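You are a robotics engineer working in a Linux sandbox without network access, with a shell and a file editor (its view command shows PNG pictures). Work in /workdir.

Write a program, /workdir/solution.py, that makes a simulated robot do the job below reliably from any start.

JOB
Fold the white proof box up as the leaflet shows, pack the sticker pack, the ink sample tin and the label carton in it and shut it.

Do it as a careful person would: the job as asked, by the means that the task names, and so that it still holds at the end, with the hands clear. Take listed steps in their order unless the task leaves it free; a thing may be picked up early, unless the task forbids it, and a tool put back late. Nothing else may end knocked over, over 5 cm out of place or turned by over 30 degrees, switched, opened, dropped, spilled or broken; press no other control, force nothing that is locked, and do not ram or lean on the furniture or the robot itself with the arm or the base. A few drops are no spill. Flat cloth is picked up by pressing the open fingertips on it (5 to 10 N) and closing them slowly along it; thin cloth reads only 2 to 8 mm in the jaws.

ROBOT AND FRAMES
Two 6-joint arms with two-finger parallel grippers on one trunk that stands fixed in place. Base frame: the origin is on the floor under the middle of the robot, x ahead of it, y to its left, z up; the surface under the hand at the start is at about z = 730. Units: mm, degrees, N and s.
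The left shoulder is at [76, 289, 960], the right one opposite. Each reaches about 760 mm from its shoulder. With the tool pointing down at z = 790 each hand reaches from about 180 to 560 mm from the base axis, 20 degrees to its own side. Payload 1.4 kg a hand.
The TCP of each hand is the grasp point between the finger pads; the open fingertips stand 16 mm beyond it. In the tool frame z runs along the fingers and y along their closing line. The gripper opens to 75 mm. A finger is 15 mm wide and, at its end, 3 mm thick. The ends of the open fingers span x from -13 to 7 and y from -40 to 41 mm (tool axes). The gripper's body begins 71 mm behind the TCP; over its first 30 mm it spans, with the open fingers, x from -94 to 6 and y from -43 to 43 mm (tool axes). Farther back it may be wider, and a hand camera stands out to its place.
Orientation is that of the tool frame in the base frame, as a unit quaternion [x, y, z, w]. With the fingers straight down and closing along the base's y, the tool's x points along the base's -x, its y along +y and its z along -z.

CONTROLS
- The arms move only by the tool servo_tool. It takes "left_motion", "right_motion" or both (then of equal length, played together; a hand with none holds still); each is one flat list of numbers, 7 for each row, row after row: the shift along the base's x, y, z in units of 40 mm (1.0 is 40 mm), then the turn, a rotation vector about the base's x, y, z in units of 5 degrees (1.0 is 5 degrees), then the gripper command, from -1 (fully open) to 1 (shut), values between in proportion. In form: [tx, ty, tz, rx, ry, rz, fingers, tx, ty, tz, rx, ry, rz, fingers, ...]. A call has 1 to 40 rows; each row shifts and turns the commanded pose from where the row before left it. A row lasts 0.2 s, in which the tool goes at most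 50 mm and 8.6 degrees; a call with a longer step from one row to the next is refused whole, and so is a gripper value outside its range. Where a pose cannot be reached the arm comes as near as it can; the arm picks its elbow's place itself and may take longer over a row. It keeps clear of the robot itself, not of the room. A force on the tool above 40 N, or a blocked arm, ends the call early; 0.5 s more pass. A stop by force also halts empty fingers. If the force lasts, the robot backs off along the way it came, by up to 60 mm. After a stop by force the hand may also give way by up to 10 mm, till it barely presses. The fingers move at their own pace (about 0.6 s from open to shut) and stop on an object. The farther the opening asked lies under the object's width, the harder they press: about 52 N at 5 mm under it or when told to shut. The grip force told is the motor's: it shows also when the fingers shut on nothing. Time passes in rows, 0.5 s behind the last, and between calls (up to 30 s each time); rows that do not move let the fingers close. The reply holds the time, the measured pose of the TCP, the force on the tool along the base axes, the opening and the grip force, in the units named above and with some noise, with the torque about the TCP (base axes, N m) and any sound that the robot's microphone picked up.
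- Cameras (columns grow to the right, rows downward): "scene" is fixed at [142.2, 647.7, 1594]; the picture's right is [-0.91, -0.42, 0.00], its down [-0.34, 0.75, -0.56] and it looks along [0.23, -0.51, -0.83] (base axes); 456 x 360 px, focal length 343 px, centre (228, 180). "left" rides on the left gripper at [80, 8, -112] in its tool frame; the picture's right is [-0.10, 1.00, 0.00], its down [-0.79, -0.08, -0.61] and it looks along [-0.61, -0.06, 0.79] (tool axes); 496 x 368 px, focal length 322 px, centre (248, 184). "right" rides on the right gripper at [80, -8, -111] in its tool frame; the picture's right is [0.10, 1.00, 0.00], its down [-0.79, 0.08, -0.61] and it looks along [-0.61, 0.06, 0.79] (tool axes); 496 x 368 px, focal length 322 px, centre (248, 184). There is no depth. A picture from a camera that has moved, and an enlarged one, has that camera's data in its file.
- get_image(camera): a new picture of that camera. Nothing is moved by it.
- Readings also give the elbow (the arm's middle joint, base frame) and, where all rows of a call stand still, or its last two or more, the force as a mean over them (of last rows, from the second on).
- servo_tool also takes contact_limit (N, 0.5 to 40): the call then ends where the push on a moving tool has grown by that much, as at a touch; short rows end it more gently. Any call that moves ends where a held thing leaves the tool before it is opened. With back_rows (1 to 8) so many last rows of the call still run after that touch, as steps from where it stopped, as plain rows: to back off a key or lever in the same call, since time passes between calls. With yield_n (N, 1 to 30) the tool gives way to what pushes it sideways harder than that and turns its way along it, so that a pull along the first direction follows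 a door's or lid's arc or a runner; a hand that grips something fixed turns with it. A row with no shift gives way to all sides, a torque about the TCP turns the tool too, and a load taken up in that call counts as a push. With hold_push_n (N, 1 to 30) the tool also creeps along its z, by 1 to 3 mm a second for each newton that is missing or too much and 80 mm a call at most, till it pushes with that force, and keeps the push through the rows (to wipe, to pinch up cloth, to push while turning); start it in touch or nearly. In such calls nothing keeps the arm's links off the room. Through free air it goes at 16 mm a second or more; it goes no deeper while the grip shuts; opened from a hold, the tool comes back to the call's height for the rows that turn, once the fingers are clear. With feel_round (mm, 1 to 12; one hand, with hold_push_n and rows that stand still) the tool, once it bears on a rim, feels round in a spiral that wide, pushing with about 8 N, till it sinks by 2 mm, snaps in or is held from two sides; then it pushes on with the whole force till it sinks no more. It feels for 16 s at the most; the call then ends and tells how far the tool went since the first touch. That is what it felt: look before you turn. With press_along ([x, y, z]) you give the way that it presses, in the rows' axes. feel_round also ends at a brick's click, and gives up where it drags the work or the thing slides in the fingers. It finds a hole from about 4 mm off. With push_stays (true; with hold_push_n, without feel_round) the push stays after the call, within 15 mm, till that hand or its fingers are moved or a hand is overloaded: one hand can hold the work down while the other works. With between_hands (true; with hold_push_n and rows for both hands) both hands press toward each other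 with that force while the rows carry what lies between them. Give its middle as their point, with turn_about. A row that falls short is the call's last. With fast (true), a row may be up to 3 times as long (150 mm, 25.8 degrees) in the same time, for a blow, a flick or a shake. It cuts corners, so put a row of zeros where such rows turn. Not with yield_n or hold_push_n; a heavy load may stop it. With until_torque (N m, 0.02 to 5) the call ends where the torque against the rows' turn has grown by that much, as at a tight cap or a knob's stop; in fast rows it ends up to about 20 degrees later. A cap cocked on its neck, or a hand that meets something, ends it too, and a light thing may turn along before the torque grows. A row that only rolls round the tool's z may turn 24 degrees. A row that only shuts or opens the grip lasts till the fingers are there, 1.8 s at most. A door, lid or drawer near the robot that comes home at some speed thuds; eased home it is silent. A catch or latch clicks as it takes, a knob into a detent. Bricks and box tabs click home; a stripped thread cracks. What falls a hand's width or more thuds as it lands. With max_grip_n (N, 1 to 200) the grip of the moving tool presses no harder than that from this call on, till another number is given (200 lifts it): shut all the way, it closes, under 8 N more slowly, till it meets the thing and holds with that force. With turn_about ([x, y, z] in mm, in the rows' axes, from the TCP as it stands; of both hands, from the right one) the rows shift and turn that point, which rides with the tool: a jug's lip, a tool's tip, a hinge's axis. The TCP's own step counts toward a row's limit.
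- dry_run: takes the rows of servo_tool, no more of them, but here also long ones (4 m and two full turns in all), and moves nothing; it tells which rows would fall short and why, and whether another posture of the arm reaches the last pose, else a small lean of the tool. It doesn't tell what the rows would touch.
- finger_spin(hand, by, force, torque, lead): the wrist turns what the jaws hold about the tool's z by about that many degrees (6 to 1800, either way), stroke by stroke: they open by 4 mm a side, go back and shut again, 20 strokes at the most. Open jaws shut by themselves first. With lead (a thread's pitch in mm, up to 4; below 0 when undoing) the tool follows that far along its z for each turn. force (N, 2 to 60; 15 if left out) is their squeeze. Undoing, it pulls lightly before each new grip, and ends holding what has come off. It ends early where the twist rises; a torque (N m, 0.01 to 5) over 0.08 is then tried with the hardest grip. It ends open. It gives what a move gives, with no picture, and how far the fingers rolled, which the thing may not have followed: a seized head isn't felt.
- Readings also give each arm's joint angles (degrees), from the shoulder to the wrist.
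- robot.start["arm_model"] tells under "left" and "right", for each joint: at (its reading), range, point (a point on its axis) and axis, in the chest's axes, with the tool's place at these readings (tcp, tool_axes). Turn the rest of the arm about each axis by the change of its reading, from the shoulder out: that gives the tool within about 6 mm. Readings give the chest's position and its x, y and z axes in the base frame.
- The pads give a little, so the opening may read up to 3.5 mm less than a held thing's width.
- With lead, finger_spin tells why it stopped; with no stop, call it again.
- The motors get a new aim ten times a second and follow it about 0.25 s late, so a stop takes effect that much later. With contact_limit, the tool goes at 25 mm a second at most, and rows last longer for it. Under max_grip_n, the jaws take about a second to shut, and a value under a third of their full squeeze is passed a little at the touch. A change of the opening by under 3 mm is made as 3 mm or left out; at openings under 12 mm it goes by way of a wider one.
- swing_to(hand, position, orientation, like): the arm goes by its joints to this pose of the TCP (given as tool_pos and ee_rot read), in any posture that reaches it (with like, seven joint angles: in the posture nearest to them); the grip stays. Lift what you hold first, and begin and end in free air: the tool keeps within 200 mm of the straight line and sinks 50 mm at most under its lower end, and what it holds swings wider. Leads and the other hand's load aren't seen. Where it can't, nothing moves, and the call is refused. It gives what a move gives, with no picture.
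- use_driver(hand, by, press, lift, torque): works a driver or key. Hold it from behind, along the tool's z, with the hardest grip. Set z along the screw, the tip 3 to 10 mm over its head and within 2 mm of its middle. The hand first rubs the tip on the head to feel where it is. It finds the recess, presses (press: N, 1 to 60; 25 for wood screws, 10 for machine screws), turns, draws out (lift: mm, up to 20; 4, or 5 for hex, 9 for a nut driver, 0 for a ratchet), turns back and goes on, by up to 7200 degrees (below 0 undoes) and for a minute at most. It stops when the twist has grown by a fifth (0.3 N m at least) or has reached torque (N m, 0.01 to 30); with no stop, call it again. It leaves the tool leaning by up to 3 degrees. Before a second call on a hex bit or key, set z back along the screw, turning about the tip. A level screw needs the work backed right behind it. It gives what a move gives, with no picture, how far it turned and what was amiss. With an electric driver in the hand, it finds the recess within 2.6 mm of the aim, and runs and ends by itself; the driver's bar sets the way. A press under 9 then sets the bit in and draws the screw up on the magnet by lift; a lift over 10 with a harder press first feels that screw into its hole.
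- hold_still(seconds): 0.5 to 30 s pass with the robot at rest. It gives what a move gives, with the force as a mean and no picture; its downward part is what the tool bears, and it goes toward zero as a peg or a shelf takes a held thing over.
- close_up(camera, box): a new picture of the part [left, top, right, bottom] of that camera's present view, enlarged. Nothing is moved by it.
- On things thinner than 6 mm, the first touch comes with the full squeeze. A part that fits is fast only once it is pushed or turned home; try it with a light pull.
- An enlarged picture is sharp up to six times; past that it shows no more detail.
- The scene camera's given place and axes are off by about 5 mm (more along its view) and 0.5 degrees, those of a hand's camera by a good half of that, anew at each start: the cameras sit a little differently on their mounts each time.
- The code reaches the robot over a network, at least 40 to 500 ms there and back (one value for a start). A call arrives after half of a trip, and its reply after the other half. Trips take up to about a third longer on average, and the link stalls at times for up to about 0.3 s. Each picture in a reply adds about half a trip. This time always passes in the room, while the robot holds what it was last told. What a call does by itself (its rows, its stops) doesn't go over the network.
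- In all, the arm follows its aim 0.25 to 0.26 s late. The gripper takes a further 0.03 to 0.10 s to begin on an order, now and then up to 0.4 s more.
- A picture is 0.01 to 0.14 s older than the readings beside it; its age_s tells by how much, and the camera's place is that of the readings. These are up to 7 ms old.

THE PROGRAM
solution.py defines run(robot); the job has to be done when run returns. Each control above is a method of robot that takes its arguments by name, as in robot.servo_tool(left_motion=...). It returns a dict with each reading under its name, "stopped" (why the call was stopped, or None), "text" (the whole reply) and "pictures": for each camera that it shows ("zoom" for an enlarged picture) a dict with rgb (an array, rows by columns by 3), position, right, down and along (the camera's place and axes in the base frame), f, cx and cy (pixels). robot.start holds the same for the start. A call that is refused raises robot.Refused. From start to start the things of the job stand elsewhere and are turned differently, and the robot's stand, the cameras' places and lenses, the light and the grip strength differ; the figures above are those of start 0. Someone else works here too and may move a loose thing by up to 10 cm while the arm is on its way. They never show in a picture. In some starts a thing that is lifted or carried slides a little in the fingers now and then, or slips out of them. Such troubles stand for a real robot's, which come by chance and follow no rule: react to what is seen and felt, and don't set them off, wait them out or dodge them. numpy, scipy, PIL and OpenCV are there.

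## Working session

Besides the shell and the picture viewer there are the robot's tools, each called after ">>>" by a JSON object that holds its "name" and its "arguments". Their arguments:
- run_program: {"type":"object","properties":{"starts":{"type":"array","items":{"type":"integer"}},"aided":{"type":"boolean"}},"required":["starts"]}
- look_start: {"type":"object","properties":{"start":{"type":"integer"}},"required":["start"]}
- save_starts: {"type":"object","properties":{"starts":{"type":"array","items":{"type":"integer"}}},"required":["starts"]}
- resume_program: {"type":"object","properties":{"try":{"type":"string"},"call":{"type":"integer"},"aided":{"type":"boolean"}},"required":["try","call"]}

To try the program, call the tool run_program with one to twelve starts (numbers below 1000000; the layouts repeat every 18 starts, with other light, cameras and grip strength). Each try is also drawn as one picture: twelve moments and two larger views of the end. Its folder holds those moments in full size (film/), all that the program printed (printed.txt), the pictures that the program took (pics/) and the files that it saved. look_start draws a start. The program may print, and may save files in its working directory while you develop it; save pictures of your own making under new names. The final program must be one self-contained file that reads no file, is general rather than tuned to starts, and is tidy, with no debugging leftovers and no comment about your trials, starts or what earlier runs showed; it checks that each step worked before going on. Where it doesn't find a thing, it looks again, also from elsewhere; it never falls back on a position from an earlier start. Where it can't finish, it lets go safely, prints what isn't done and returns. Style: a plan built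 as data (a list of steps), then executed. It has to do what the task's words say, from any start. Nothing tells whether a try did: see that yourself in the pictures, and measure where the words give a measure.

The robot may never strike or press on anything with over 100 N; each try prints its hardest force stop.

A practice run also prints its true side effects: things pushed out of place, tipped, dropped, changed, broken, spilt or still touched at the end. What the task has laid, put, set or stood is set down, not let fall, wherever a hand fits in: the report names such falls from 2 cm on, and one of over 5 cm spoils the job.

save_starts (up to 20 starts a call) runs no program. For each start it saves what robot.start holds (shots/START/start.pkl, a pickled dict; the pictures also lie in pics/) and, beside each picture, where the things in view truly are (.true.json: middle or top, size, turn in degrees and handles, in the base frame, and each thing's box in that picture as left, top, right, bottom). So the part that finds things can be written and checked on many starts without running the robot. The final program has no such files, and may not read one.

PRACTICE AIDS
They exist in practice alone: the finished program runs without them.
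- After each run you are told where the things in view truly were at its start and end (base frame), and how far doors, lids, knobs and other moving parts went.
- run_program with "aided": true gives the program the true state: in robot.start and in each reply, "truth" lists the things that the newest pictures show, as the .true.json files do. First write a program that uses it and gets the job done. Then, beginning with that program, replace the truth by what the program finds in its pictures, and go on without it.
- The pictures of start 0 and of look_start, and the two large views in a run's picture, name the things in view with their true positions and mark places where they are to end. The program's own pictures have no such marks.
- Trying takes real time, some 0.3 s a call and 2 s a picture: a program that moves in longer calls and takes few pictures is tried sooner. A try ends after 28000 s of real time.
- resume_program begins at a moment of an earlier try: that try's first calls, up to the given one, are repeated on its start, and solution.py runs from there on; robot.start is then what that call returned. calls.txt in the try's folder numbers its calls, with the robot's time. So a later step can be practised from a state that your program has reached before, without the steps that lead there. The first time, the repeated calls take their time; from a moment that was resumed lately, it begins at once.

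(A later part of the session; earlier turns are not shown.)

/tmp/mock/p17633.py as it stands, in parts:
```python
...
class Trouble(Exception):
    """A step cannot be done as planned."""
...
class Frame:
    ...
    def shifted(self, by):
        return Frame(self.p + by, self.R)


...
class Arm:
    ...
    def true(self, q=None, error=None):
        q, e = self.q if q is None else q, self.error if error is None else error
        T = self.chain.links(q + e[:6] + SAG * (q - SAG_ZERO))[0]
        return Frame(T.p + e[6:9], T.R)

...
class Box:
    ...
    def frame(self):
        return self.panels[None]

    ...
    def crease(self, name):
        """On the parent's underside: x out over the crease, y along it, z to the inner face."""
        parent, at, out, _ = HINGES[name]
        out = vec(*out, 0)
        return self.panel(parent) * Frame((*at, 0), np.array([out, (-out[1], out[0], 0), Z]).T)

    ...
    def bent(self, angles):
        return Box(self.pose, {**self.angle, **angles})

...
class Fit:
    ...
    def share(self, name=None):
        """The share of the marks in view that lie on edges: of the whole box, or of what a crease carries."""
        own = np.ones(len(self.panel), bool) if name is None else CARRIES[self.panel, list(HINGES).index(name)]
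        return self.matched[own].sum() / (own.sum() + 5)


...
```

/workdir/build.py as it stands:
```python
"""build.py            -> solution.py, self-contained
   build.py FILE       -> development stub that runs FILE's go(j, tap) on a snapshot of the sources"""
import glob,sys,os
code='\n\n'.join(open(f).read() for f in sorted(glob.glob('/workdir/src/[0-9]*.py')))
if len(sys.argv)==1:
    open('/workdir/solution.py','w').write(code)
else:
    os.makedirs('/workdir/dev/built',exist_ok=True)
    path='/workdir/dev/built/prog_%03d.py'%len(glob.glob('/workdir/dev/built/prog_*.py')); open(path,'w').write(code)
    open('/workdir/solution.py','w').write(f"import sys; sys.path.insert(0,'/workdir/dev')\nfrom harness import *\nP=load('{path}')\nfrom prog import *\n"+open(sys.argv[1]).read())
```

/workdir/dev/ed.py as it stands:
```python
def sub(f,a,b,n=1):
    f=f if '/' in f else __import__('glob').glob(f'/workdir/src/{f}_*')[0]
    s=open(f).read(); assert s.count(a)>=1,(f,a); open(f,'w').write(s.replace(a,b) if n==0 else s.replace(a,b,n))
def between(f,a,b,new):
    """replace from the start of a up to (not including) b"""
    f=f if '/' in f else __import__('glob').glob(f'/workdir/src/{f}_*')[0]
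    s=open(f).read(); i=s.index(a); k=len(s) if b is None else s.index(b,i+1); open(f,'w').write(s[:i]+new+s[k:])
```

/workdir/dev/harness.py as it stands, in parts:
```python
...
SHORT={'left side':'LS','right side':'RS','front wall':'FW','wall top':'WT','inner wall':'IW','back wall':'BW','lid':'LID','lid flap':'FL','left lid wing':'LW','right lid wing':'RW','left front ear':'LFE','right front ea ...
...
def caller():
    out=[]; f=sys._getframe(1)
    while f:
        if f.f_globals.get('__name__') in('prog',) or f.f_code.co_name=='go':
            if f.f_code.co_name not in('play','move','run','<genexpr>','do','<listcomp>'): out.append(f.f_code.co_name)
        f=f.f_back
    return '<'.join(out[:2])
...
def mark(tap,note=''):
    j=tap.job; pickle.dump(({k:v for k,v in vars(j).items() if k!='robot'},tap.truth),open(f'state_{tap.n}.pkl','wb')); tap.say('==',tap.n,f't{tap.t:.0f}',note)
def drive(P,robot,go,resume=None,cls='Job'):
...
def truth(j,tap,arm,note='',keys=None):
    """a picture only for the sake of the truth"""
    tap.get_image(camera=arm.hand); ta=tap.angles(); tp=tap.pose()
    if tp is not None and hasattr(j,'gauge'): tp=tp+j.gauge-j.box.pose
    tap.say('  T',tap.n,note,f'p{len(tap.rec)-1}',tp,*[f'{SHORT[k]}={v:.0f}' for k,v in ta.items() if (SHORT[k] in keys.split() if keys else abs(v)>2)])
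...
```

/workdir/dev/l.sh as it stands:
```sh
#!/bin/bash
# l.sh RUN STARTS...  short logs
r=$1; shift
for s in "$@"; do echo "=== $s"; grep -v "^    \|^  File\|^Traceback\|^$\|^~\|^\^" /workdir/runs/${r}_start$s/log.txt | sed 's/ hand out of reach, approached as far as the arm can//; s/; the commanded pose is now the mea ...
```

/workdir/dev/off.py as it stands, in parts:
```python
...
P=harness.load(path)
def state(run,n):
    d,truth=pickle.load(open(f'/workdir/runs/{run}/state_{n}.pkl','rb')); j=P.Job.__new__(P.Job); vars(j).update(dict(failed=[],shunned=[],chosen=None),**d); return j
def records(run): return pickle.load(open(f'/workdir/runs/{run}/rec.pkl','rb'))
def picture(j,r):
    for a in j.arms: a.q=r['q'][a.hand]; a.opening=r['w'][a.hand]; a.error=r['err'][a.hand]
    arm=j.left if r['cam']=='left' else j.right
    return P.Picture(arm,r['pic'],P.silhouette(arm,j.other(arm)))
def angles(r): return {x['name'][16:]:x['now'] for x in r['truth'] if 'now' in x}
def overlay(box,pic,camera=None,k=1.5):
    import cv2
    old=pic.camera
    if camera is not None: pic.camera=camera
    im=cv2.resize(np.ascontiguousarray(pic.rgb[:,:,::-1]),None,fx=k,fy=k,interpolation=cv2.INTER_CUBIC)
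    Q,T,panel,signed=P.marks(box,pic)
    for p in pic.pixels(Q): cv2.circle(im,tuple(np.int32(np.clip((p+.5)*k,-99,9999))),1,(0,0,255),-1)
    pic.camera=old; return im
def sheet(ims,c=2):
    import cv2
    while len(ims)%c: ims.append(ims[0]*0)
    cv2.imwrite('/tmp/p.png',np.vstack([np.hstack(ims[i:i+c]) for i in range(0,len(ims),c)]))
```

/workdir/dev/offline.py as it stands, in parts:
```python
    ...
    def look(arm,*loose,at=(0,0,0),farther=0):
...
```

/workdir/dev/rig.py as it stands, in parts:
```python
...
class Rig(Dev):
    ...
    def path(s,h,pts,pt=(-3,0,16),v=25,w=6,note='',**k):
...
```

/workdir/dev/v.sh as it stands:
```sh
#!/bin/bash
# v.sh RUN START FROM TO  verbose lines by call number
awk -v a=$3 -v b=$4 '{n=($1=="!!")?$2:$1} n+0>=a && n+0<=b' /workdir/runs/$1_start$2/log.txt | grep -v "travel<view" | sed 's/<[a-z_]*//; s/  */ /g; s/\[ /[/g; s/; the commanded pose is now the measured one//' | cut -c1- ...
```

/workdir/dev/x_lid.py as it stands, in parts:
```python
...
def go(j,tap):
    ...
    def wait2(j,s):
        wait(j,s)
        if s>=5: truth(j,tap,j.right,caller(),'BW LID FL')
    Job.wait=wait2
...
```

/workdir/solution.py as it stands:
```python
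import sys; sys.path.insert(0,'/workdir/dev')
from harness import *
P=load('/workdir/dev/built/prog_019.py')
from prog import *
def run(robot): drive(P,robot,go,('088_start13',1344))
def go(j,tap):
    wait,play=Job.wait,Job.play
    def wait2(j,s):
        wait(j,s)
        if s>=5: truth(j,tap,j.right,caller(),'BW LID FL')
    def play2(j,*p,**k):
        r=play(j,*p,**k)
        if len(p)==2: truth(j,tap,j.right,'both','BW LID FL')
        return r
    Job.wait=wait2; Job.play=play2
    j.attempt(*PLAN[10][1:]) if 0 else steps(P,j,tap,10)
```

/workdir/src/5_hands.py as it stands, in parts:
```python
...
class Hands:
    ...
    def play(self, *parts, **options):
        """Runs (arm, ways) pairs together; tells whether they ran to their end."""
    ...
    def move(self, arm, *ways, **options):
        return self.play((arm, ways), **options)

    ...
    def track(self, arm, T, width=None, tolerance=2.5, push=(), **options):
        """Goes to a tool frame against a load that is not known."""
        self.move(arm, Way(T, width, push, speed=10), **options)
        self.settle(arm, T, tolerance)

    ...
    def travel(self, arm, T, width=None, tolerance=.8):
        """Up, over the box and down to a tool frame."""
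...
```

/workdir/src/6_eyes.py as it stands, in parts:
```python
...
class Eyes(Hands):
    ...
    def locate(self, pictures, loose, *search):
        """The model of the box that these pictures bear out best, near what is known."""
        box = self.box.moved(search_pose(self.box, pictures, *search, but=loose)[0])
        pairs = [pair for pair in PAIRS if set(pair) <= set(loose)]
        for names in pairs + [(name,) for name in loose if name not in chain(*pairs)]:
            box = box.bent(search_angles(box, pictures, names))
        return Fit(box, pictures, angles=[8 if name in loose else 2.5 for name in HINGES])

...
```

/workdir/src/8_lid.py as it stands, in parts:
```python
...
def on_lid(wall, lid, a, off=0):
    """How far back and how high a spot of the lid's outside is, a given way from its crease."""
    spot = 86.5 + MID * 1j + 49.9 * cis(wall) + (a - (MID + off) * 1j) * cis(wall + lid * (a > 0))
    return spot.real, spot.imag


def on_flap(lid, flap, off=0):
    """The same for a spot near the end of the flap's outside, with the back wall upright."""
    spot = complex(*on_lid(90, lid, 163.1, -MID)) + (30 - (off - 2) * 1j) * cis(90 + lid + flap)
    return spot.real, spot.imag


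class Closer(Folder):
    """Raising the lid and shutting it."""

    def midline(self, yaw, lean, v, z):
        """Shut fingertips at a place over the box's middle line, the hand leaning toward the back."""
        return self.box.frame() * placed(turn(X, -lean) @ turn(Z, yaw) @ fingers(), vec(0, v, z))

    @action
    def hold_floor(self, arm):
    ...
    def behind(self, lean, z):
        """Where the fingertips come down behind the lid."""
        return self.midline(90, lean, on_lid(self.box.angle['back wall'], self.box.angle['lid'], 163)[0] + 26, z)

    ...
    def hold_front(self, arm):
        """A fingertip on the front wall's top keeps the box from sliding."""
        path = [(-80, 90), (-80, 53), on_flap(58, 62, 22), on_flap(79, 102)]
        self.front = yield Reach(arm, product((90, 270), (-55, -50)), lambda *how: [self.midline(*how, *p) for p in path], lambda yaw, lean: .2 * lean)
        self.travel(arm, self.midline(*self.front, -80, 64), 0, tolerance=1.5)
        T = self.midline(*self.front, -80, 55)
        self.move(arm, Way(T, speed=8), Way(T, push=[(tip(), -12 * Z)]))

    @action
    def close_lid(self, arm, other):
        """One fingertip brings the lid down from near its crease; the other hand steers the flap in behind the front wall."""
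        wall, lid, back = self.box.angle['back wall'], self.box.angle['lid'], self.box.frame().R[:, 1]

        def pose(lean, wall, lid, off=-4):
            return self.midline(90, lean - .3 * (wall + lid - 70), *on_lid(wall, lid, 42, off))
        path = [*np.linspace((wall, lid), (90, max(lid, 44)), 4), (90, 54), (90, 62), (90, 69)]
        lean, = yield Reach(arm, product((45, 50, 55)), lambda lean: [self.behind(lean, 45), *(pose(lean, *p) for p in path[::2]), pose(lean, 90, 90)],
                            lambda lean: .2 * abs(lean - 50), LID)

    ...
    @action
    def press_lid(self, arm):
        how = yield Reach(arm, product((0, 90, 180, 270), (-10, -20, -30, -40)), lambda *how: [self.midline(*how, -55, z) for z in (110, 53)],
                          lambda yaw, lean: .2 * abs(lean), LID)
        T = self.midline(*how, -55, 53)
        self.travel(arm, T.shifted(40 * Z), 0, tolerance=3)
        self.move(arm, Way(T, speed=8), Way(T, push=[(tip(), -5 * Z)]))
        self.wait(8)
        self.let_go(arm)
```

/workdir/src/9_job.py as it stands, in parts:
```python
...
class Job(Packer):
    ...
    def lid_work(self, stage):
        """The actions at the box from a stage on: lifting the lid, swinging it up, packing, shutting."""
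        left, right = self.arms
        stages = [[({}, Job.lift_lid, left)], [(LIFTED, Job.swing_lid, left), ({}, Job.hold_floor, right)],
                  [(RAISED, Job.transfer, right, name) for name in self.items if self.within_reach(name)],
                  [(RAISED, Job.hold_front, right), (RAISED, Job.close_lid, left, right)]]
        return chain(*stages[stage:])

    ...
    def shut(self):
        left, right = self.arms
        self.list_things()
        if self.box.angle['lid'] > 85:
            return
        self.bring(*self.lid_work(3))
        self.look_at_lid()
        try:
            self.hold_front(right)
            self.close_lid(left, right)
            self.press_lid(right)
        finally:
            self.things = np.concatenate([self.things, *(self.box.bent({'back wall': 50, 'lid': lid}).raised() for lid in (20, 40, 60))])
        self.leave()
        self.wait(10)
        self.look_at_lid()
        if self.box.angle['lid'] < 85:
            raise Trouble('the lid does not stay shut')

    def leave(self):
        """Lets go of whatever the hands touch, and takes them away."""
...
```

```bash
cd /workdir; dev/l.sh 089 13
```

```text
=== 13
 T 1767 both p116 [-3.1 19.4 -0.6] BW=87 LID=87 FL=44
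 T 1769 both p117 [-3.1 19.4 -0.6] BW=87 LID=87 FL=44
 T 1771 both p118 [-3.1 19.4 -0.6] BW=87 LID=88 FL=44
 T 1773 both p119 [-3.1 19.4 -0.6] BW=88 LID=87 FL=43
 T 1778 press_lid<shut p120 [-3.1 19.4 -0.6] BW=88 LID=89 FL=23
 T 1788 shut<attempt p121 [-3.1 22.4 -0.6] BW=53 LID=56 FL=32
 press_lid[180,-20] p123 [398.2 183. -1.6] e[ 3.9 -1.3 -0.5] s0.72 WT=88(78) IW=89(101) BW=54(53) LID=55(56) FL=32(32) RW=94(89)
PRINT Once more, since the lid does not stay shut
== 1796 t2945 trouble
 press_lid[180,-20] p125 [398. 179.4 -1.9] e[ 3.7 -4.8 -0.8] s0.67 WT=88(78) IW=89(101)
 route hold_front 2/2 [398. 179.4 -1.9] -> [400. 140. 0.] 0s
 carry[0,25,1,-20] p126 [398.9 150.2 0.6] e[ 2.7 -1.1 -0.3] s0.69 WT=88(78) IW=89(101)
 carry[0,25,1,-20] p128 [400.9 150.6 0.9] e[ 4.6 -0.7 -0. ] s0.76 WT=88(78) IW=89(101)
 T 1852 close_lid<shut p129 [-4.6 0.7 0. ] BW=86 LID=77 FL=32
 close_lid[50] p131 [396.5 150. 0.9] e[ 0.3 -1.3 -0.1] s0.65 WT=88(78) IW=89(102) LID=65(70) FL=39(32) LBE=83(89) RBE=85(89)
 T 1869 both p132 [-0.3 1.3 0.1] BW=85 LID=70 FL=32
 T 1871 both p133 [-0.3 1.3 0.1] BW=85 LID=70 FL=37
 T 1873 both p134 [-0.3 1.3 0.1] BW=85 LID=70 FL=37
 T 1875 both p135 [-0.3 1.3 0.1] BW=85 LID=70 FL=37
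 T 1877 both p136 [-0.3 1.3 0.1] BW=85 LID=70 FL=37
 T 1879 both p137 [-0.3 1.3 0.1] BW=86 LID=73 FL=37
 T 1881 both p138 [-0.3 1.3 0.1] BW=86 LID=75 FL=38
 T 1883 both p139 [-0.3 1.3 0.1] BW=86 LID=75 FL=38
 T 1885 both p140 [-0.3 1.3 0.1] BW=86 LID=75 FL=38
 T 1887 both p141 [-0.3 1.3 0.1] BW=86 LID=75 FL=38
 T 1889 both p142 [-0.3 1.3 0.1] BW=86 LID=75 FL=44
 T 1891 both p143 [-0.3 1.3 0.1] BW=86 LID=75 FL=46
 T 1893 both p144 [-0.3 1.3 0.1] BW=86 LID=75 FL=46
 T 1895 both p145 [-0.3 2.3 0.1] BW=86 LID=76 FL=46
 T 1897 both p146 [-0.3 3.3 0.1] BW=86 LID=77 FL=50
 T 1899 both p147 [-0.3 5.3 0.1] BW=86 LID=78 FL=51
 T 1901 both p148 [-0.3 6.3 0.1] BW=86 LID=78 FL=51
 T 1903 both p149 [-0.3 6.3 0.1] BW=86 LID=78 FL=51
 T 1905 both p150 [-0.3 6.3 0.1] BW=86 LID=78 FL=51
 T 1907 both p151 [-0.3 10.3 -0.9] BW=86 LID=78 FL=51
 T 1909 both p152 [-0.3 11.3 0.1] BW=86 LID=77 FL=50
 T 1911 both p153 [-0.3 11.3 0.1] BW=86 LID=78 FL=50
 T 1913 both p154 [-0.3 11.3 0.1] BW=86 LID=78 FL=50
 T 1915 both p155 [-0.3 11.3 0.1] BW=86 LID=78 FL=50
 T 1917 both p156 [-1.3 16.3 -0.9] BW=86 LID=81 FL=50
 T 1919 both p157 [-1.3 17.3 -0.9] BW=86 LID=81 FL=50
 T 1921 both p158 [-1.3 18.3 -0.9] BW=86 LID=81 FL=50
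 T 1923 both p159 [-0.3 19.3 -0.9] BW=87 LID=84 FL=50
 T 1925 both p160 [-1.3 19.3 -0.9] BW=87 LID=84 FL=49
 T 1927 both p161 [-1.3 19.3 -0.9] BW=87 LID=84 FL=49
 T 1929 both p162 [-1.3 19.3 -0.9] BW=87 LID=84 FL=49
 T 1931 both p163 [-1.3 19.3 -0.9] BW=87 LID=86 FL=48
 T 1933 both p164 [-1.3 19.3 -0.9] BW=87 LID=87 FL=48
 T 1935 both p165 [-1.3 19.3 -0.9] BW=87 LID=87 FL=48
 T 1937 both p166 [-1.3 19.3 -0.9] BW=87 LID=87 FL=48
 T 1939 both p167 [-0.3 19.3 -0.9] BW=87 LID=87 FL=48
 T 1941 both p168 [-0.3 19.3 -0.9] BW=87 LID=87 FL=44
 T 1943 both p169 [-0.3 19.3 -0.9] BW=88 LID=88 FL=43
 T 1945 both p170 [-0.3 19.3 -0.9] BW=88 LID=88 FL=40
 T 1951 press_lid<shut p171 [-0.3 19.3 -0.9] BW=88 LID=90 FL=15
 T 1961 shut<attempt p172 [-0.3 20.3 -0.9] BW=53 LID=56 FL=32
 press_lid[90,-30] p174 [399. 169.4 -0.2] e[ 2.8 -0.9 -0.1] s0.74 WT=88(78) IW=89(102) BW=52(53) LID=59(56) FL=28(32)
most recent call last):
prog.Trouble: the lid does not stay shut
end 1969 t3138
```

```bash
cd /workdir; grep -v "^    " runs/089_start13/log.txt | head -48 | sed 's/  */ /g; s/ both p[0-9]*//' | cut -c1-120 | awk '{k=$3 $4 $5 $6 $7 $8} k!=l{print} {l=k}'; dev/v.sh 089 13 1354 1415 | sed 's/ w 0.0//; s/ dq.*//' | grep -v "travel\|view" | awk 'NR<=40' | cut -c1-90
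```

```text
 p0-1 t2390 [364.5 115.8 -0.4] e[ 3.2 -1.4 -0.4] s0.84 WT=88(78) IW=90(101)
 T 1377 close_lid<shut p2 [-4.2 1.4 0.4] BW=90 LID=72 FL=64
 close_lid[50] p3-4 t2445 [361.3 118.7 -0.3] e[ 1.1 1.4 -0.2] s0.77 WT=88(78) IW=90(101) FL=71(64) LBE=85(90) RBE=84(90)
 T 1393 [-1.1 -1.4 0.2] BW=90 LID=63 FL=64
 T 1399 [-1.1 -2.4 0.2] BW=90 LID=63 FL=64
 T 1401 [-0.1 -2.4 0.2] BW=90 LID=75 FL=64
 T 1405 [-0.1 -2.4 0.2] BW=90 LID=72 FL=64
 T 1407 [-0.1 -2.4 0.2] BW=90 LID=71 FL=64
 T 1411 [-0.1 -1.4 0.2] BW=86 LID=76 FL=64
 T 1413 [ 0.9 -0.4 0.2] BW=86 LID=76 FL=64
 T 1415 [0.9 4.6 0.2] BW=86 LID=77 FL=66
 T 1417 [-0.1 7.6 0.2] BW=86 LID=78 FL=66
 T 1419 [-0.1 9.6 -0.8] BW=87 LID=85 FL=61
 T 1421 [-0.1 9.6 -0.8] BW=87 LID=85 FL=59
 T 1423 [-0.1 9.6 -0.8] BW=87 LID=87 FL=52
 T 1425 [-0.1 10.6 -0.8] BW=87 LID=87 FL=51
 T 1427 [-0.1 10.6 -0.8] BW=87 LID=87 FL=50
 T 1429 [-0.1 10.6 -0.8] BW=87 LID=87 FL=48
 T 1431 [-0.1 10.6 -0.8] BW=87 LID=88 FL=45
 T 1433 [-0.1 10.6 -0.8] BW=88 LID=87 FL=44
 T 1435 [-0.1 10.6 -0.8] BW=89 LID=87 FL=44
 T 1437 [-0.1 10.6 -0.8] BW=89 LID=86 FL=43
 T 1439 [-0.1 10.6 -0.8] BW=90 LID=86 FL=43
 T 1444 press_lid<shut p29 [-0.1 10.6 -0.8] BW=90 LID=88 FL=14
 T 1452 shut<attempt p30 [-0.1 10.6 -0.8] BW=50 LID=52 FL=36
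 press_lid[90,-10] p31-32 t2523 [365.3 128. -0.7] e[ 4.1 -1.3 0.4] s0.80 FW=90(90) WT=88(78) IW=90(101) BW=50(50) LID=52
PRINT Once more, since the lid does not stay shut
== 1460 t2523 trouble
 press_lid[90,-10] p33-34 t2539 [365.2 128.4 -0.6] e[ 4. -0.9 0.5] s0.78 WT=88(78) IW=89(101)
 route hold_front 2/2 [365.2 128.4 -0.6] -> [360. 160. -7.5] 0s
 carry[1,-25,1,20] p35-35 t2564 [362.4 143.2 -3.3] e[ 2.1 -0. -0.2] s0.65 WT=88(78) IW=89(101)
 route hold_front 2/2 [362.4 143.2 -3.3] -> [360. 160. -7.5] 0s
 carry[1,-25,1,20] p36-36 t2581 [359.9 154.3 -6.8] e[ 1.6 -3. 0.3] s0.69 WT=88(78) IW=89(101)
 carry[1,-25,1,20] p37-38 t2595 [363.9 157.3 -6.7] e[5.6 0. 0.3] s0.79 WT=88(78) IW=89(101)
 T 1529 close_lid<shut p39 [-5.6 -6. -0.3] BW=85 LID=73 FL=36
 close_lid[50] p40-41 t2654 [358.8 152.4 -6.9] e[0.5 1.2 0.1] s0.80 WT=88(78) IW=89(101) LID=64(68) FL=44(36) LBE=84(89)
 T 1546 [-0.5 -1.2 -0.1] BW=84 LID=68 FL=36
 T 1548 [-0.5 -1.2 -0.1] BW=85 LID=71 FL=49
 T 1550 [-0.5 -1.2 -0.1] BW=85 LID=72 FL=49
 T 1554 [ 0.5 -0.2 -0.1] BW=85 LID=73 FL=57
 T 1556 [ 0.5 0.8 -0.1] BW=85 LID=73 FL=57
 1355 hold_front r [-5.4 -87.1 44.3] miss [-5.5 -7.1 -10.7] F [-2. 1. 12.]
 1358 close_lid l [-0. 148.2 65.4] miss [-0.1 -2. -2.9] F [3. 1. -2.]
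 1359 close_lid l [0.5 111.1 86.5] miss [0.5 -2.6 0.5] F [4. 2. -2.]
 1360 settle l [-0.5 111.3 87.1] miss [-0.5 -2.4 1.1] F [2. 2. -1.]
 1361 settle l [-0.3 112.4 86.7] miss [-0.4 -1.3 0.7] F [2. 0. -1.]
 1362 close_lid l [-1. 86.4 86. ] miss [-1. 2.8 -2.3] F [4. 2. -2.]
 1363 settle l [-2. 84.2 87.2] miss [-2. 0.5 -1. ] F [1. 2. -0.]
 1364 settle l [0.7 84.3 89.1] miss [0.7 0.6 0.9] F [-2. 1. -1.]
 1365 close_lid l [2.8 62.8 77.9] miss [2.8 7.3 -2. ] F [-1. 3. 2.]
 1366 settle l [3. 59.6 78. ] miss [2.9 4.1 -1.9] F [1. 3. -0.]
 1367 settle l [2.1 58.5 77.3] miss [2. 3. -2.5] F [1. 5. 0.]
 1368 settle l [1.2 56. 78.5] miss [1.2 0.5 -1.3] F [3. 3. 0.]
 1369 close_lid l [-0.1 49.9 75.1] miss [-0.1 -1.1 1. ] F [0. 4. 1.]
 1370 close_lid l [0.2 45.6 68.6] miss [0.1 -2.6 -0.3] F [-0. 3. 1.]
 1371 settle l [-0. 46.3 68.6] miss [-0. -2. -0.3] F [-0. 3. 3.]
 1372 close_lid l [-0.2 43.7 64.4] miss [-0.2 -2.7 0.3] F [2. 3. 2.]
 1373 settle l [-0.4 43.9 62.7] miss [-0.4 -2.5 -1.4] F [-2. 0. 3.]
 1374 settle l [0.1 43.5 63.1] miss [0.1 -2.8 -1.1] F [3. 1. 2.]
 1375 settle l [0.2 44.8 63.1] miss [0.2 -1.6 -1.1] F [3. 1. 0.]
 1378 track l [-1.6 51.2 71.1] miss [-1.6 3.2 2.8] F [5. -0. -0.]
 1379 settle l [-1.9 50.1 70.5] miss [-1.9 2.2 2.2] F [1. 0. 1.]
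 1380 settle l [-2.1 49.5 70.5] miss [-2.2 1.6 2.3] F [-1. 0. 2.]
 1381 settle l [-2.3 49.4 69.3] miss [-2.3 1.4 1.1] F [-0. 0. 2.]
 1382 close_lid r [-2.1 -131.6 63.4] miss [-2.2 -1.6 -2.6] F [3. 1. -2.]
 1392 both l [0.8 45.7 69.5] miss [-2.6 0.6 1.2] F [-1. 0. 1.]
 1392 both r [-1.5 -82.3 113.1] miss [-1.6 -1.3 -0.7] F [-2. -1. 1.]
 1394 both l [1.4 45.6 69. ] miss [-1.9 0.5 0.7] F [-0. -1. 2.]
 1394 both r [0.7 -80.1 113.6] miss [0.7 0.9 -0.2] F [-2. -2. 1.]
 1396 both l [1. 44.5 69. ] miss [-2.4 -0.6 0.7] F [-1. 2. 2.]
 1396 both r [1.1 -80.8 113.5] miss [1. 0.2 -0.4] F [1. -0. 0.]
 1398 both l [2.8 44.5 68.9] miss [-0.6 -0.6 0.7] F [0. 1. 2.]
 1398 both r [0.7 -80.1 113.6] miss [0.7 0.9 -0.2] F [0. -0. 1.]
 1400 both l [2.3 39.6 60.6] miss [-1.1 -4.3 -5.7] F [-2. 2. 3.]
 1400 both r [0.5 -74.3 100.1] miss [0.4 1.4 2.9] F [0. -1. 2.]
 1402 both l [2.8 40.4 61. ] miss [-0.5 -3.6 -5.3] F [2. 1. 1.]
 1402 both r [-0.7 -75.6 96.7] miss [-0.7 0.1 -0.5] F [-0. -1. 2.]
 1404 both l [3.1 41.3 63.4] miss [-0.3 -2.7 -2.9] F [3. 0. -1.]
 1404 both r [-0.7 -75.6 96.7] miss [-0.7 0.1 -0.5] F [-1. -0. 1.]
 1406 both l [4.5 42.5 65.2] miss [1.1 -1.5 -1.1] F [3. -0. -1.]
 1406 both r [-0. -76.1 96.1] miss [-0.1 -0.4 -1.1] F [-1. -1. 0.]
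```

```bash
cd /workdir; cat > /tmp/t.py <<'EOF'
import sys; sys.path.insert(0,'/workdir/dev')
from off import *
j=state('089_start13',1460); R=records('089_start13')
ims=[]
for k in (3,40):
  r=R[k+1]; j.box=P.Box(r['pose'],r['angle']); pics=[picture(j,x) for x in R[k:k+2]]
  A=angles(r); print({SHORT[n]:A[n] for n in ('back wall','lid','lid flap')})
  for loose in (('lid','lid flap'),('lid',),('back wall','lid')):
    f=j.locate(pics,loose,21,7.2,3); print(f.box.pose,[round(f.box.angle[k],1) for k in ('back wall','lid','lid flap')],'%.2f'%f.share(),[round(float(f.share(k)),2) for k in loose])
  if k==3:
    ims+=[overlay(f.box,p,c,1.4) for p,c in zip(pics,f.cameras)]
sheet(ims)
EOF
python3 /tmp/t.py
```

```text
{'BW': 89.5, 'LID': 62.8, 'FL': 64.4}
[361.3 118.7  -0.3] [np.float64(92.5), np.float64(60.9), np.float64(70.8)] 0.77 [0.82, 0.84]
[361.3 119.2  -0.2] [np.float64(91.9), np.float64(61.4), np.float64(68.1)] 0.76 [0.78]
[361.5 125.3  -0.3] [np.float64(98.3), np.float64(55.1), np.float64(67.9)] 0.72 [0.74, 0.76]
{'BW': 84.3, 'LID': 68.4, 'FL': 36.0}
[358.8 152.4  -6.9] [np.float64(88.2), np.float64(63.8), np.float64(44.1)] 0.80 [0.85, 0.9]
[358.6 153.3  -7. ] [np.float64(87.4), np.float64(64.2), np.float64(35.9)] 0.63 [0.48]
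[359.  153.3  -7. ] [np.float64(87.1), np.float64(65.9), np.float64(36.5)] 0.77 [0.76, 0.77]
```

View /tmp/p.png

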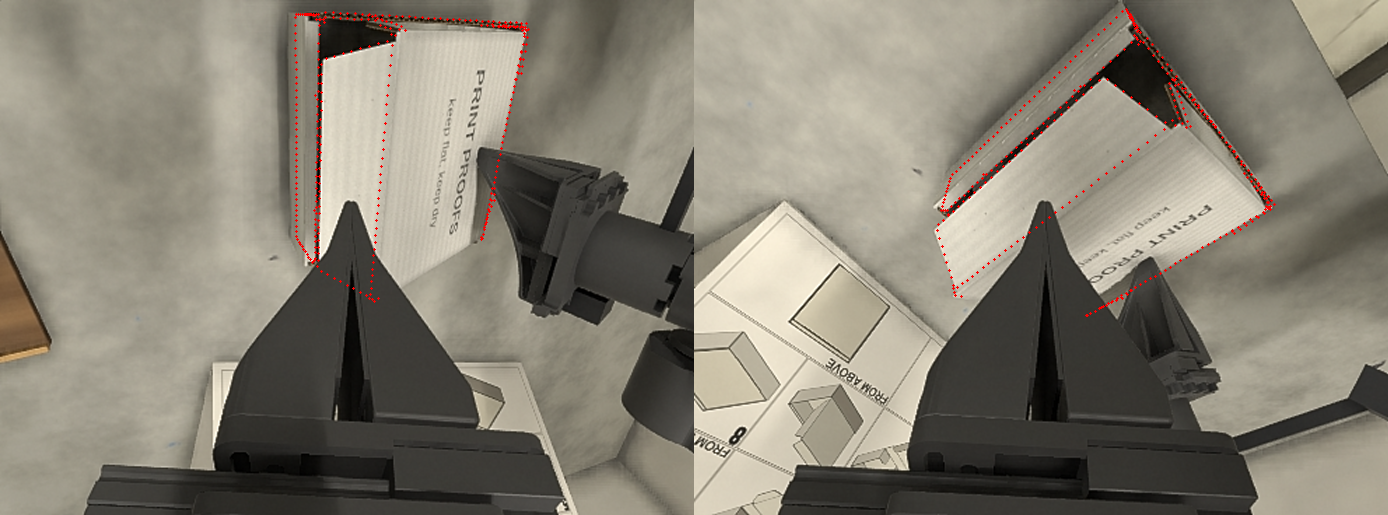

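```bash
cd /workdir; cat > /tmp/e8.py <<'EOF'
import sys; sys.path.insert(0,'/workdir/dev')
from ed import *
between('8',"    @action\n    def close_lid","    @action\n    def press_lid",'''    @action
    def lower_lid(self, arm):
        """One fingertip stands the back wall up and brings the lid most of the way down, from near its crease."""
        wall, lid, back = self.box.angle['back wall'], self.box.angle['lid'], self.box.frame().R[:, 1]

        def pose(lean, wall, lid, off=-4):
            return self.midline(90, lean - .3 * (wall + lid - 70), *on_lid(wall, lid, 42, off))
        path = [*np.linspace((wall, lid), (90, max(lid, 44)), 4), (90, 54), (90, 62), (90, 67)]
        lean, = yield Reach(arm, product((45, 50, 55)), lambda lean: [self.behind(lean, 45), *(pose(lean, *p) for p in path[::2]), pose(lean, 90, 90)],
                            lambda lean: .2 * abs(lean - 50), LID)
        self.travel(arm, self.behind(lean, 45), 0, tolerance=4)
        self.move(arm, Way(pose(lean, wall, lid, 30)), Way(pose(lean, wall, lid, 6)))
        for wall, lid in path[1:]:
            self.track(arm, pose(lean, wall, lid), tolerance=2, push=[(tip(), lid / 20 * (cos(wall + lid) * Z - sin(wall + lid) * back))])
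        self.wait(8)
        self.box = self.box.bent({'back wall': 90, 'lid': 69})

    def follow_lid(self, arm, angle):
        """The way on which the fingertip that bears on the lid takes it to another angle."""
        start, end = (self.box.frame()((0, *on_lid(90, a, 42))) for a in (self.box.angle['lid'], angle))
        self.box = self.box.bent({'lid': angle})
        return Way(arm.true(arm.goal).shifted(end - start), push=arm.push, speed=5)

    def tuck_flap(self, arm, holder):
        """While the other hand bears on the lid, a fingertip bends the flap back and leads it down behind the front wall."""
        def at(v, z):
            return self.midline(*self.front, v, z)
        self.move(arm, Way(at(-80, 54), rows=3), Way(at(-84, 58)), Way(at(-135, 62)))
        for _ in range(4):
            self.look(arm, 'lid', 'lid flap', at=(0, -60, 70))
            lid, flap = self.box.angle['lid'] + self.box.angle['back wall'] - 90, self.box.angle['lid flap']
            self.box = self.box.bent({'back wall': 90, 'lid': lid})
            if 65 < lid < 75:
                break
            self.move(holder, self.follow_lid(holder, 70))
            self.settle(holder, holder.true(holder.goal), 1.2)
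        else:
            raise Trouble('the lid does not come half down')
        v, z = on_flap(lid, flap, 3)
        level = np.clip(z + 2, 80, 90)
        self.travel(arm, at(v - 24, z + 6), 0, tolerance=2)
        self.track(arm, at(v, z), tolerance=1.5)
        for lid, *spot in (*((lid, *p) for p in np.linspace((v, z), (-64, level), 4)[1:]), (74, -67, 66), (80, -71, 53), (83, -105, 70)):
            self.play((holder, [self.follow_lid(holder, lid)]), (arm, [Way(at(*spot), speed=5)]))
            self.settle(arm, at(*spot), 2)
            self.settle(holder, holder.true(holder.goal), 3, tries=2, gain=.6)
        self.box = self.box.bent({'lid': 90, 'lid flap': 86})

''')
between('8',"def on_flap(","class Closer",'''def on_flap(lid, flap, off):
    """The same for a spot near the end of the flap's outside, with the back wall upright."""
    spot = complex(*on_lid(90, lid, 163.1, -MID)) + (28 - (MID + off) * 1j) * cis(90 + lid + flap)
    return spot.real, spot.imag


''')
sub('8',"path = [(-80, 90), (-80, 53), on_flap(58, 62, 22), on_flap(79, 102)]","path = [(-80, 90), (-80, 53), (-125, 95), (-64, 85)]")
sub('9',"(RAISED, Job.close_lid, left, right)","(RAISED, Job.lower_lid, left)")
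sub('9',"            self.close_lid(left, right)\n","            self.lower_lid(left)\n            self.tuck_flap(right, left)\n")
EOF
python3 /tmp/e8.py; cat > dev/x_shut.py <<'EOF'
def run(robot): drive(P,robot,go,('088_start13',1344))
def go(j,tap):
    wait,settle=Job.wait,Job.settle
    def wait2(j,s):
        wait(j,s)
        if s>=5: truth(j,tap,j.right,caller(),'BW LID FL')
    def settle2(j,arm,*p,**k):
        settle(j,arm,*p,**k)
        if k.get('gain')==.6: truth(j,tap,j.right,f'{[j.box.frame().inv()(a.true()(tip()))[1:] for a in j.arms]}'.replace('array',''),'BW LID FL')
    Job.wait=wait2; Job.settle=settle2
    j.shut(); j.leave(); mark(tap,'shut')
EOF
python3 build.py dev/x_shut.py; timeout 500 python3 dev/offline.py 13 | sed 's/ .*roll104//'
```

```text
13 hold_floo lift_lid(-1,0) hold_floo swing_lid(40,)!3 transfer(0,-30,0,0) transfer(0,-30,8,0)!3 transfer(0,-30,0,0) hold_fron lower_lid press_lid 24s
```

>>> {"name": "resume_program", "arguments": {"try": "088_start13", "call": 1344, "aided": true}}

```text
start 13: the program ran to its end; ended at 2517 s after 98 calls; force stops 0; side effects: none; picture: runs/090_start13/film.png
truly, at the start (base frame, mm): white proof box middle [362.0, 59.0, 731.0], turned -11.0 degrees; sticker pack middle [306.0, -268.0, 749.0], turned -82.0 degrees; white proof box inside top [362.0, 61.0, 733.0], turned -11.0 degrees; ink sample tin middle [394.0, -265.0, 753.0], turned -85.0 degrees; label carton middle [483.0, -249.0, 752.0], turned -89.0 degrees; white proof box left side middle [247.0, 81.0, 731.0], turned to 0.0 degrees (shut 90.0, open 0.0); proofs board middle [398.0, -260.0, 737.0], turned -85.0 degrees; white proof box left front ear middle [226.0, -29.0, 731.0], turned to -0.0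 degrees (shut 90.0, open 0.0); white proof box front wall middle [340.0, -51.0, 731.0], turned to -0.0 degrees (shut 90.0, open 0.0); white proof box inner wall middle [330.0, -106.0, 731.0], turned to -0.0 degrees (shut 90.0, open 0.0); white proof box wall top middle [335.0, -79.0, 731.0], turned to -0.0 degrees (shut 90.0, open 0.0); white proof box left back ear middle [269.0, 190.0, 731.0], turned to 0.0 degrees (shut 90.0, open 0.0); white proof box back wall middle [383.0, 169.0, 731.0], turned to -0.0 degrees (shut 90.0, open 0.0); white proof box right side middle [476.0, 37.0, 731.0], turned to 0.0 degrees (shut 90.0, open 0.0); white proof box right front ear middle [455.0, -74.0, 731.0], turned to -0.0 degrees (shut 90.0, open 0.0); white proof box right back ear middle [497.0, 146.0, 731.0], turned to 0.0 degrees (shut 90.0, open 0.0)
truly, at the end (base frame, mm): white proof box middle [371.0, 133.0, 731.0], turned 0.0 degrees; sticker pack middle [341.0, 163.0, 743.0], turned 0.0 degrees; white proof box inside top [371.0, 135.0, 733.0], turned 0.0 degrees; ink sample tin middle [419.0, 162.0, 747.0], turned -37.0 degrees; label carton middle [386.0, 104.0, 746.0], turned 179.0 degrees; white proof box lid flap middle [371.0, 189.0, 938.0], turned to 43.9 degrees (shut 90.0, open 0.0); white proof box left lid wing middle [283.0, 210.0, 848.0], turned to 86.2 degrees (shut 90.0, open 0.0); white proof box left side middle [279.0, 134.0, 757.0], turned to 89.0 degrees (shut 90.0, open 0.0); white proof box lid middle [372.0, 229.0, 850.0], turned to 53.5 degrees (shut 90.0, open 0.0); white proof box wall top middle [371.0, 50.0, 782.0], turned to 77.6 degrees (shut 90.0, open 0.0); white proof box inner wall middle [371.0, 54.0, 758.0], turned to 101.4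 degrees (shut 90.0, open 0.0); white proof box front wall middle [371.0, 47.0, 757.0], turned to 89.6 degrees (shut 90.0, open 0.0); white proof box left back ear middle [308.0, 219.0, 757.0], turned to 86.5 degrees (shut 90.0, open 0.0); white proof box right lid wing middle [459.0, 208.0, 848.0], turned to 89.5 degrees (shut 90.0, open 0.0); white proof box back wall middle [372.0, 235.0, 751.0], turned to 52.2 degrees (shut 90.0, open 0.0); white proof box right side middle [463.0, 133.0, 757.0], turned to 89.0 degrees (shut 90.0, open 0.0)
truly, parts that move: white proof box left side turns from 90 (shut) to 0 (open) degrees: 0 at the start, 0 to 89 on the way, 89 at the end; white proof box left front ear turns from 90 (shut) to 0 (open) degrees: -0 at the start, -0 to -0 on the way, -0 at the end; white proof box front wall turns from 90 (shut) to 0 (open) degrees: -0 at the start, -0 to 89.6 on the way, 89.6 at the end; white proof box inner wall turns from 90 (shut) to 0 (open) degrees: -0 at the start, -0 to 101.4 on the way, 101.4 at the end; white proof box wall top turns from 90 (shut) to 0 (open) degrees: -0 at the start, -0 to 77.9 on the way, 77.6 at the end; white proof box left back ear turns from 90 (shut) to 0 (open) degrees: 0 at the start, 0 to 91.8 on the way, 86.5 at the end; white proof box back wall turns from 90 (shut) to 0 (open) degrees: -0 at the start, -0 to 90.6 on the way, 52.2 at the end; white proof box right side turns from 90 (shut) to 0 (open) degrees: 0 at the start, 0 to 89 on the way, 89 at the end
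```

```bash
cd /workdir; dev/l.sh 090 13
```

```text
=== 13
 p1 [364.3 116.2 -0.4] e[ 3.1 -1.1 -0.4] s0.81 WT=88(78) IW=90(101)
 T 1376 lower_lid<shut p2 [-4.1 0.1 0.4] BW=90 LID=67 FL=64
 lower_lid[50] p4 [361.8 119.1 -0.3] e[ 1.5 2.8 -0.3] s0.78 WT=88(78) BW=93(90) LID=65(67) FL=70(64) LBE=85(90) RBE=85(90)
 T 1397 [([42. , 66.4]), ([-79.9, 90.7])] p5 [-1.5 -2.8 0.3] BW=90 LID=67 FL=80
 T 1402 [([44.2, 65.6]), ([-70., 93.])] p6 [-1.5 -2.8 0.3] BW=86 LID=73 FL=86
 T 1404 [([44.8, 65.3]), ([-65.1, 89.9])] p7 [-1.5 3.2 0.3] BW=86 LID=76 FL=83
 T 1409 [([44.2, 62.5]), ([-65.4, 67.9])] p8 [-0.5 12.2 0.3] BW=86 LID=80 FL=74
 T 1416 [([43.5, 61.9]), ([-69.3, 58.8])] p9 [-0.5 13.2 0.3] BW=86 LID=81 FL=73
 T 1421 [([38.2, 54.9]), ([-105.2, 69. ])] p10 [-0.5 12.2 0.3] BW=91 LID=84 FL=52
 T 1426 press_lid<shut p11 [-0.5 12.2 0.3] BW=91 LID=87 FL=26
 T 1434 shut<go p12 [-0.5 12.2 0.3] BW=52 LID=54 FL=44
 press_lid[90,-10] p14 [364.6 130.6 -0.4] e[ 3.3 -0.7 -0.4] s0.83 WT=88(78) IW=90(101) BW=53(52) LID=52(54) FL=45(44)
prog.Trouble: the lid does not stay shut
end 1442 t2517
```

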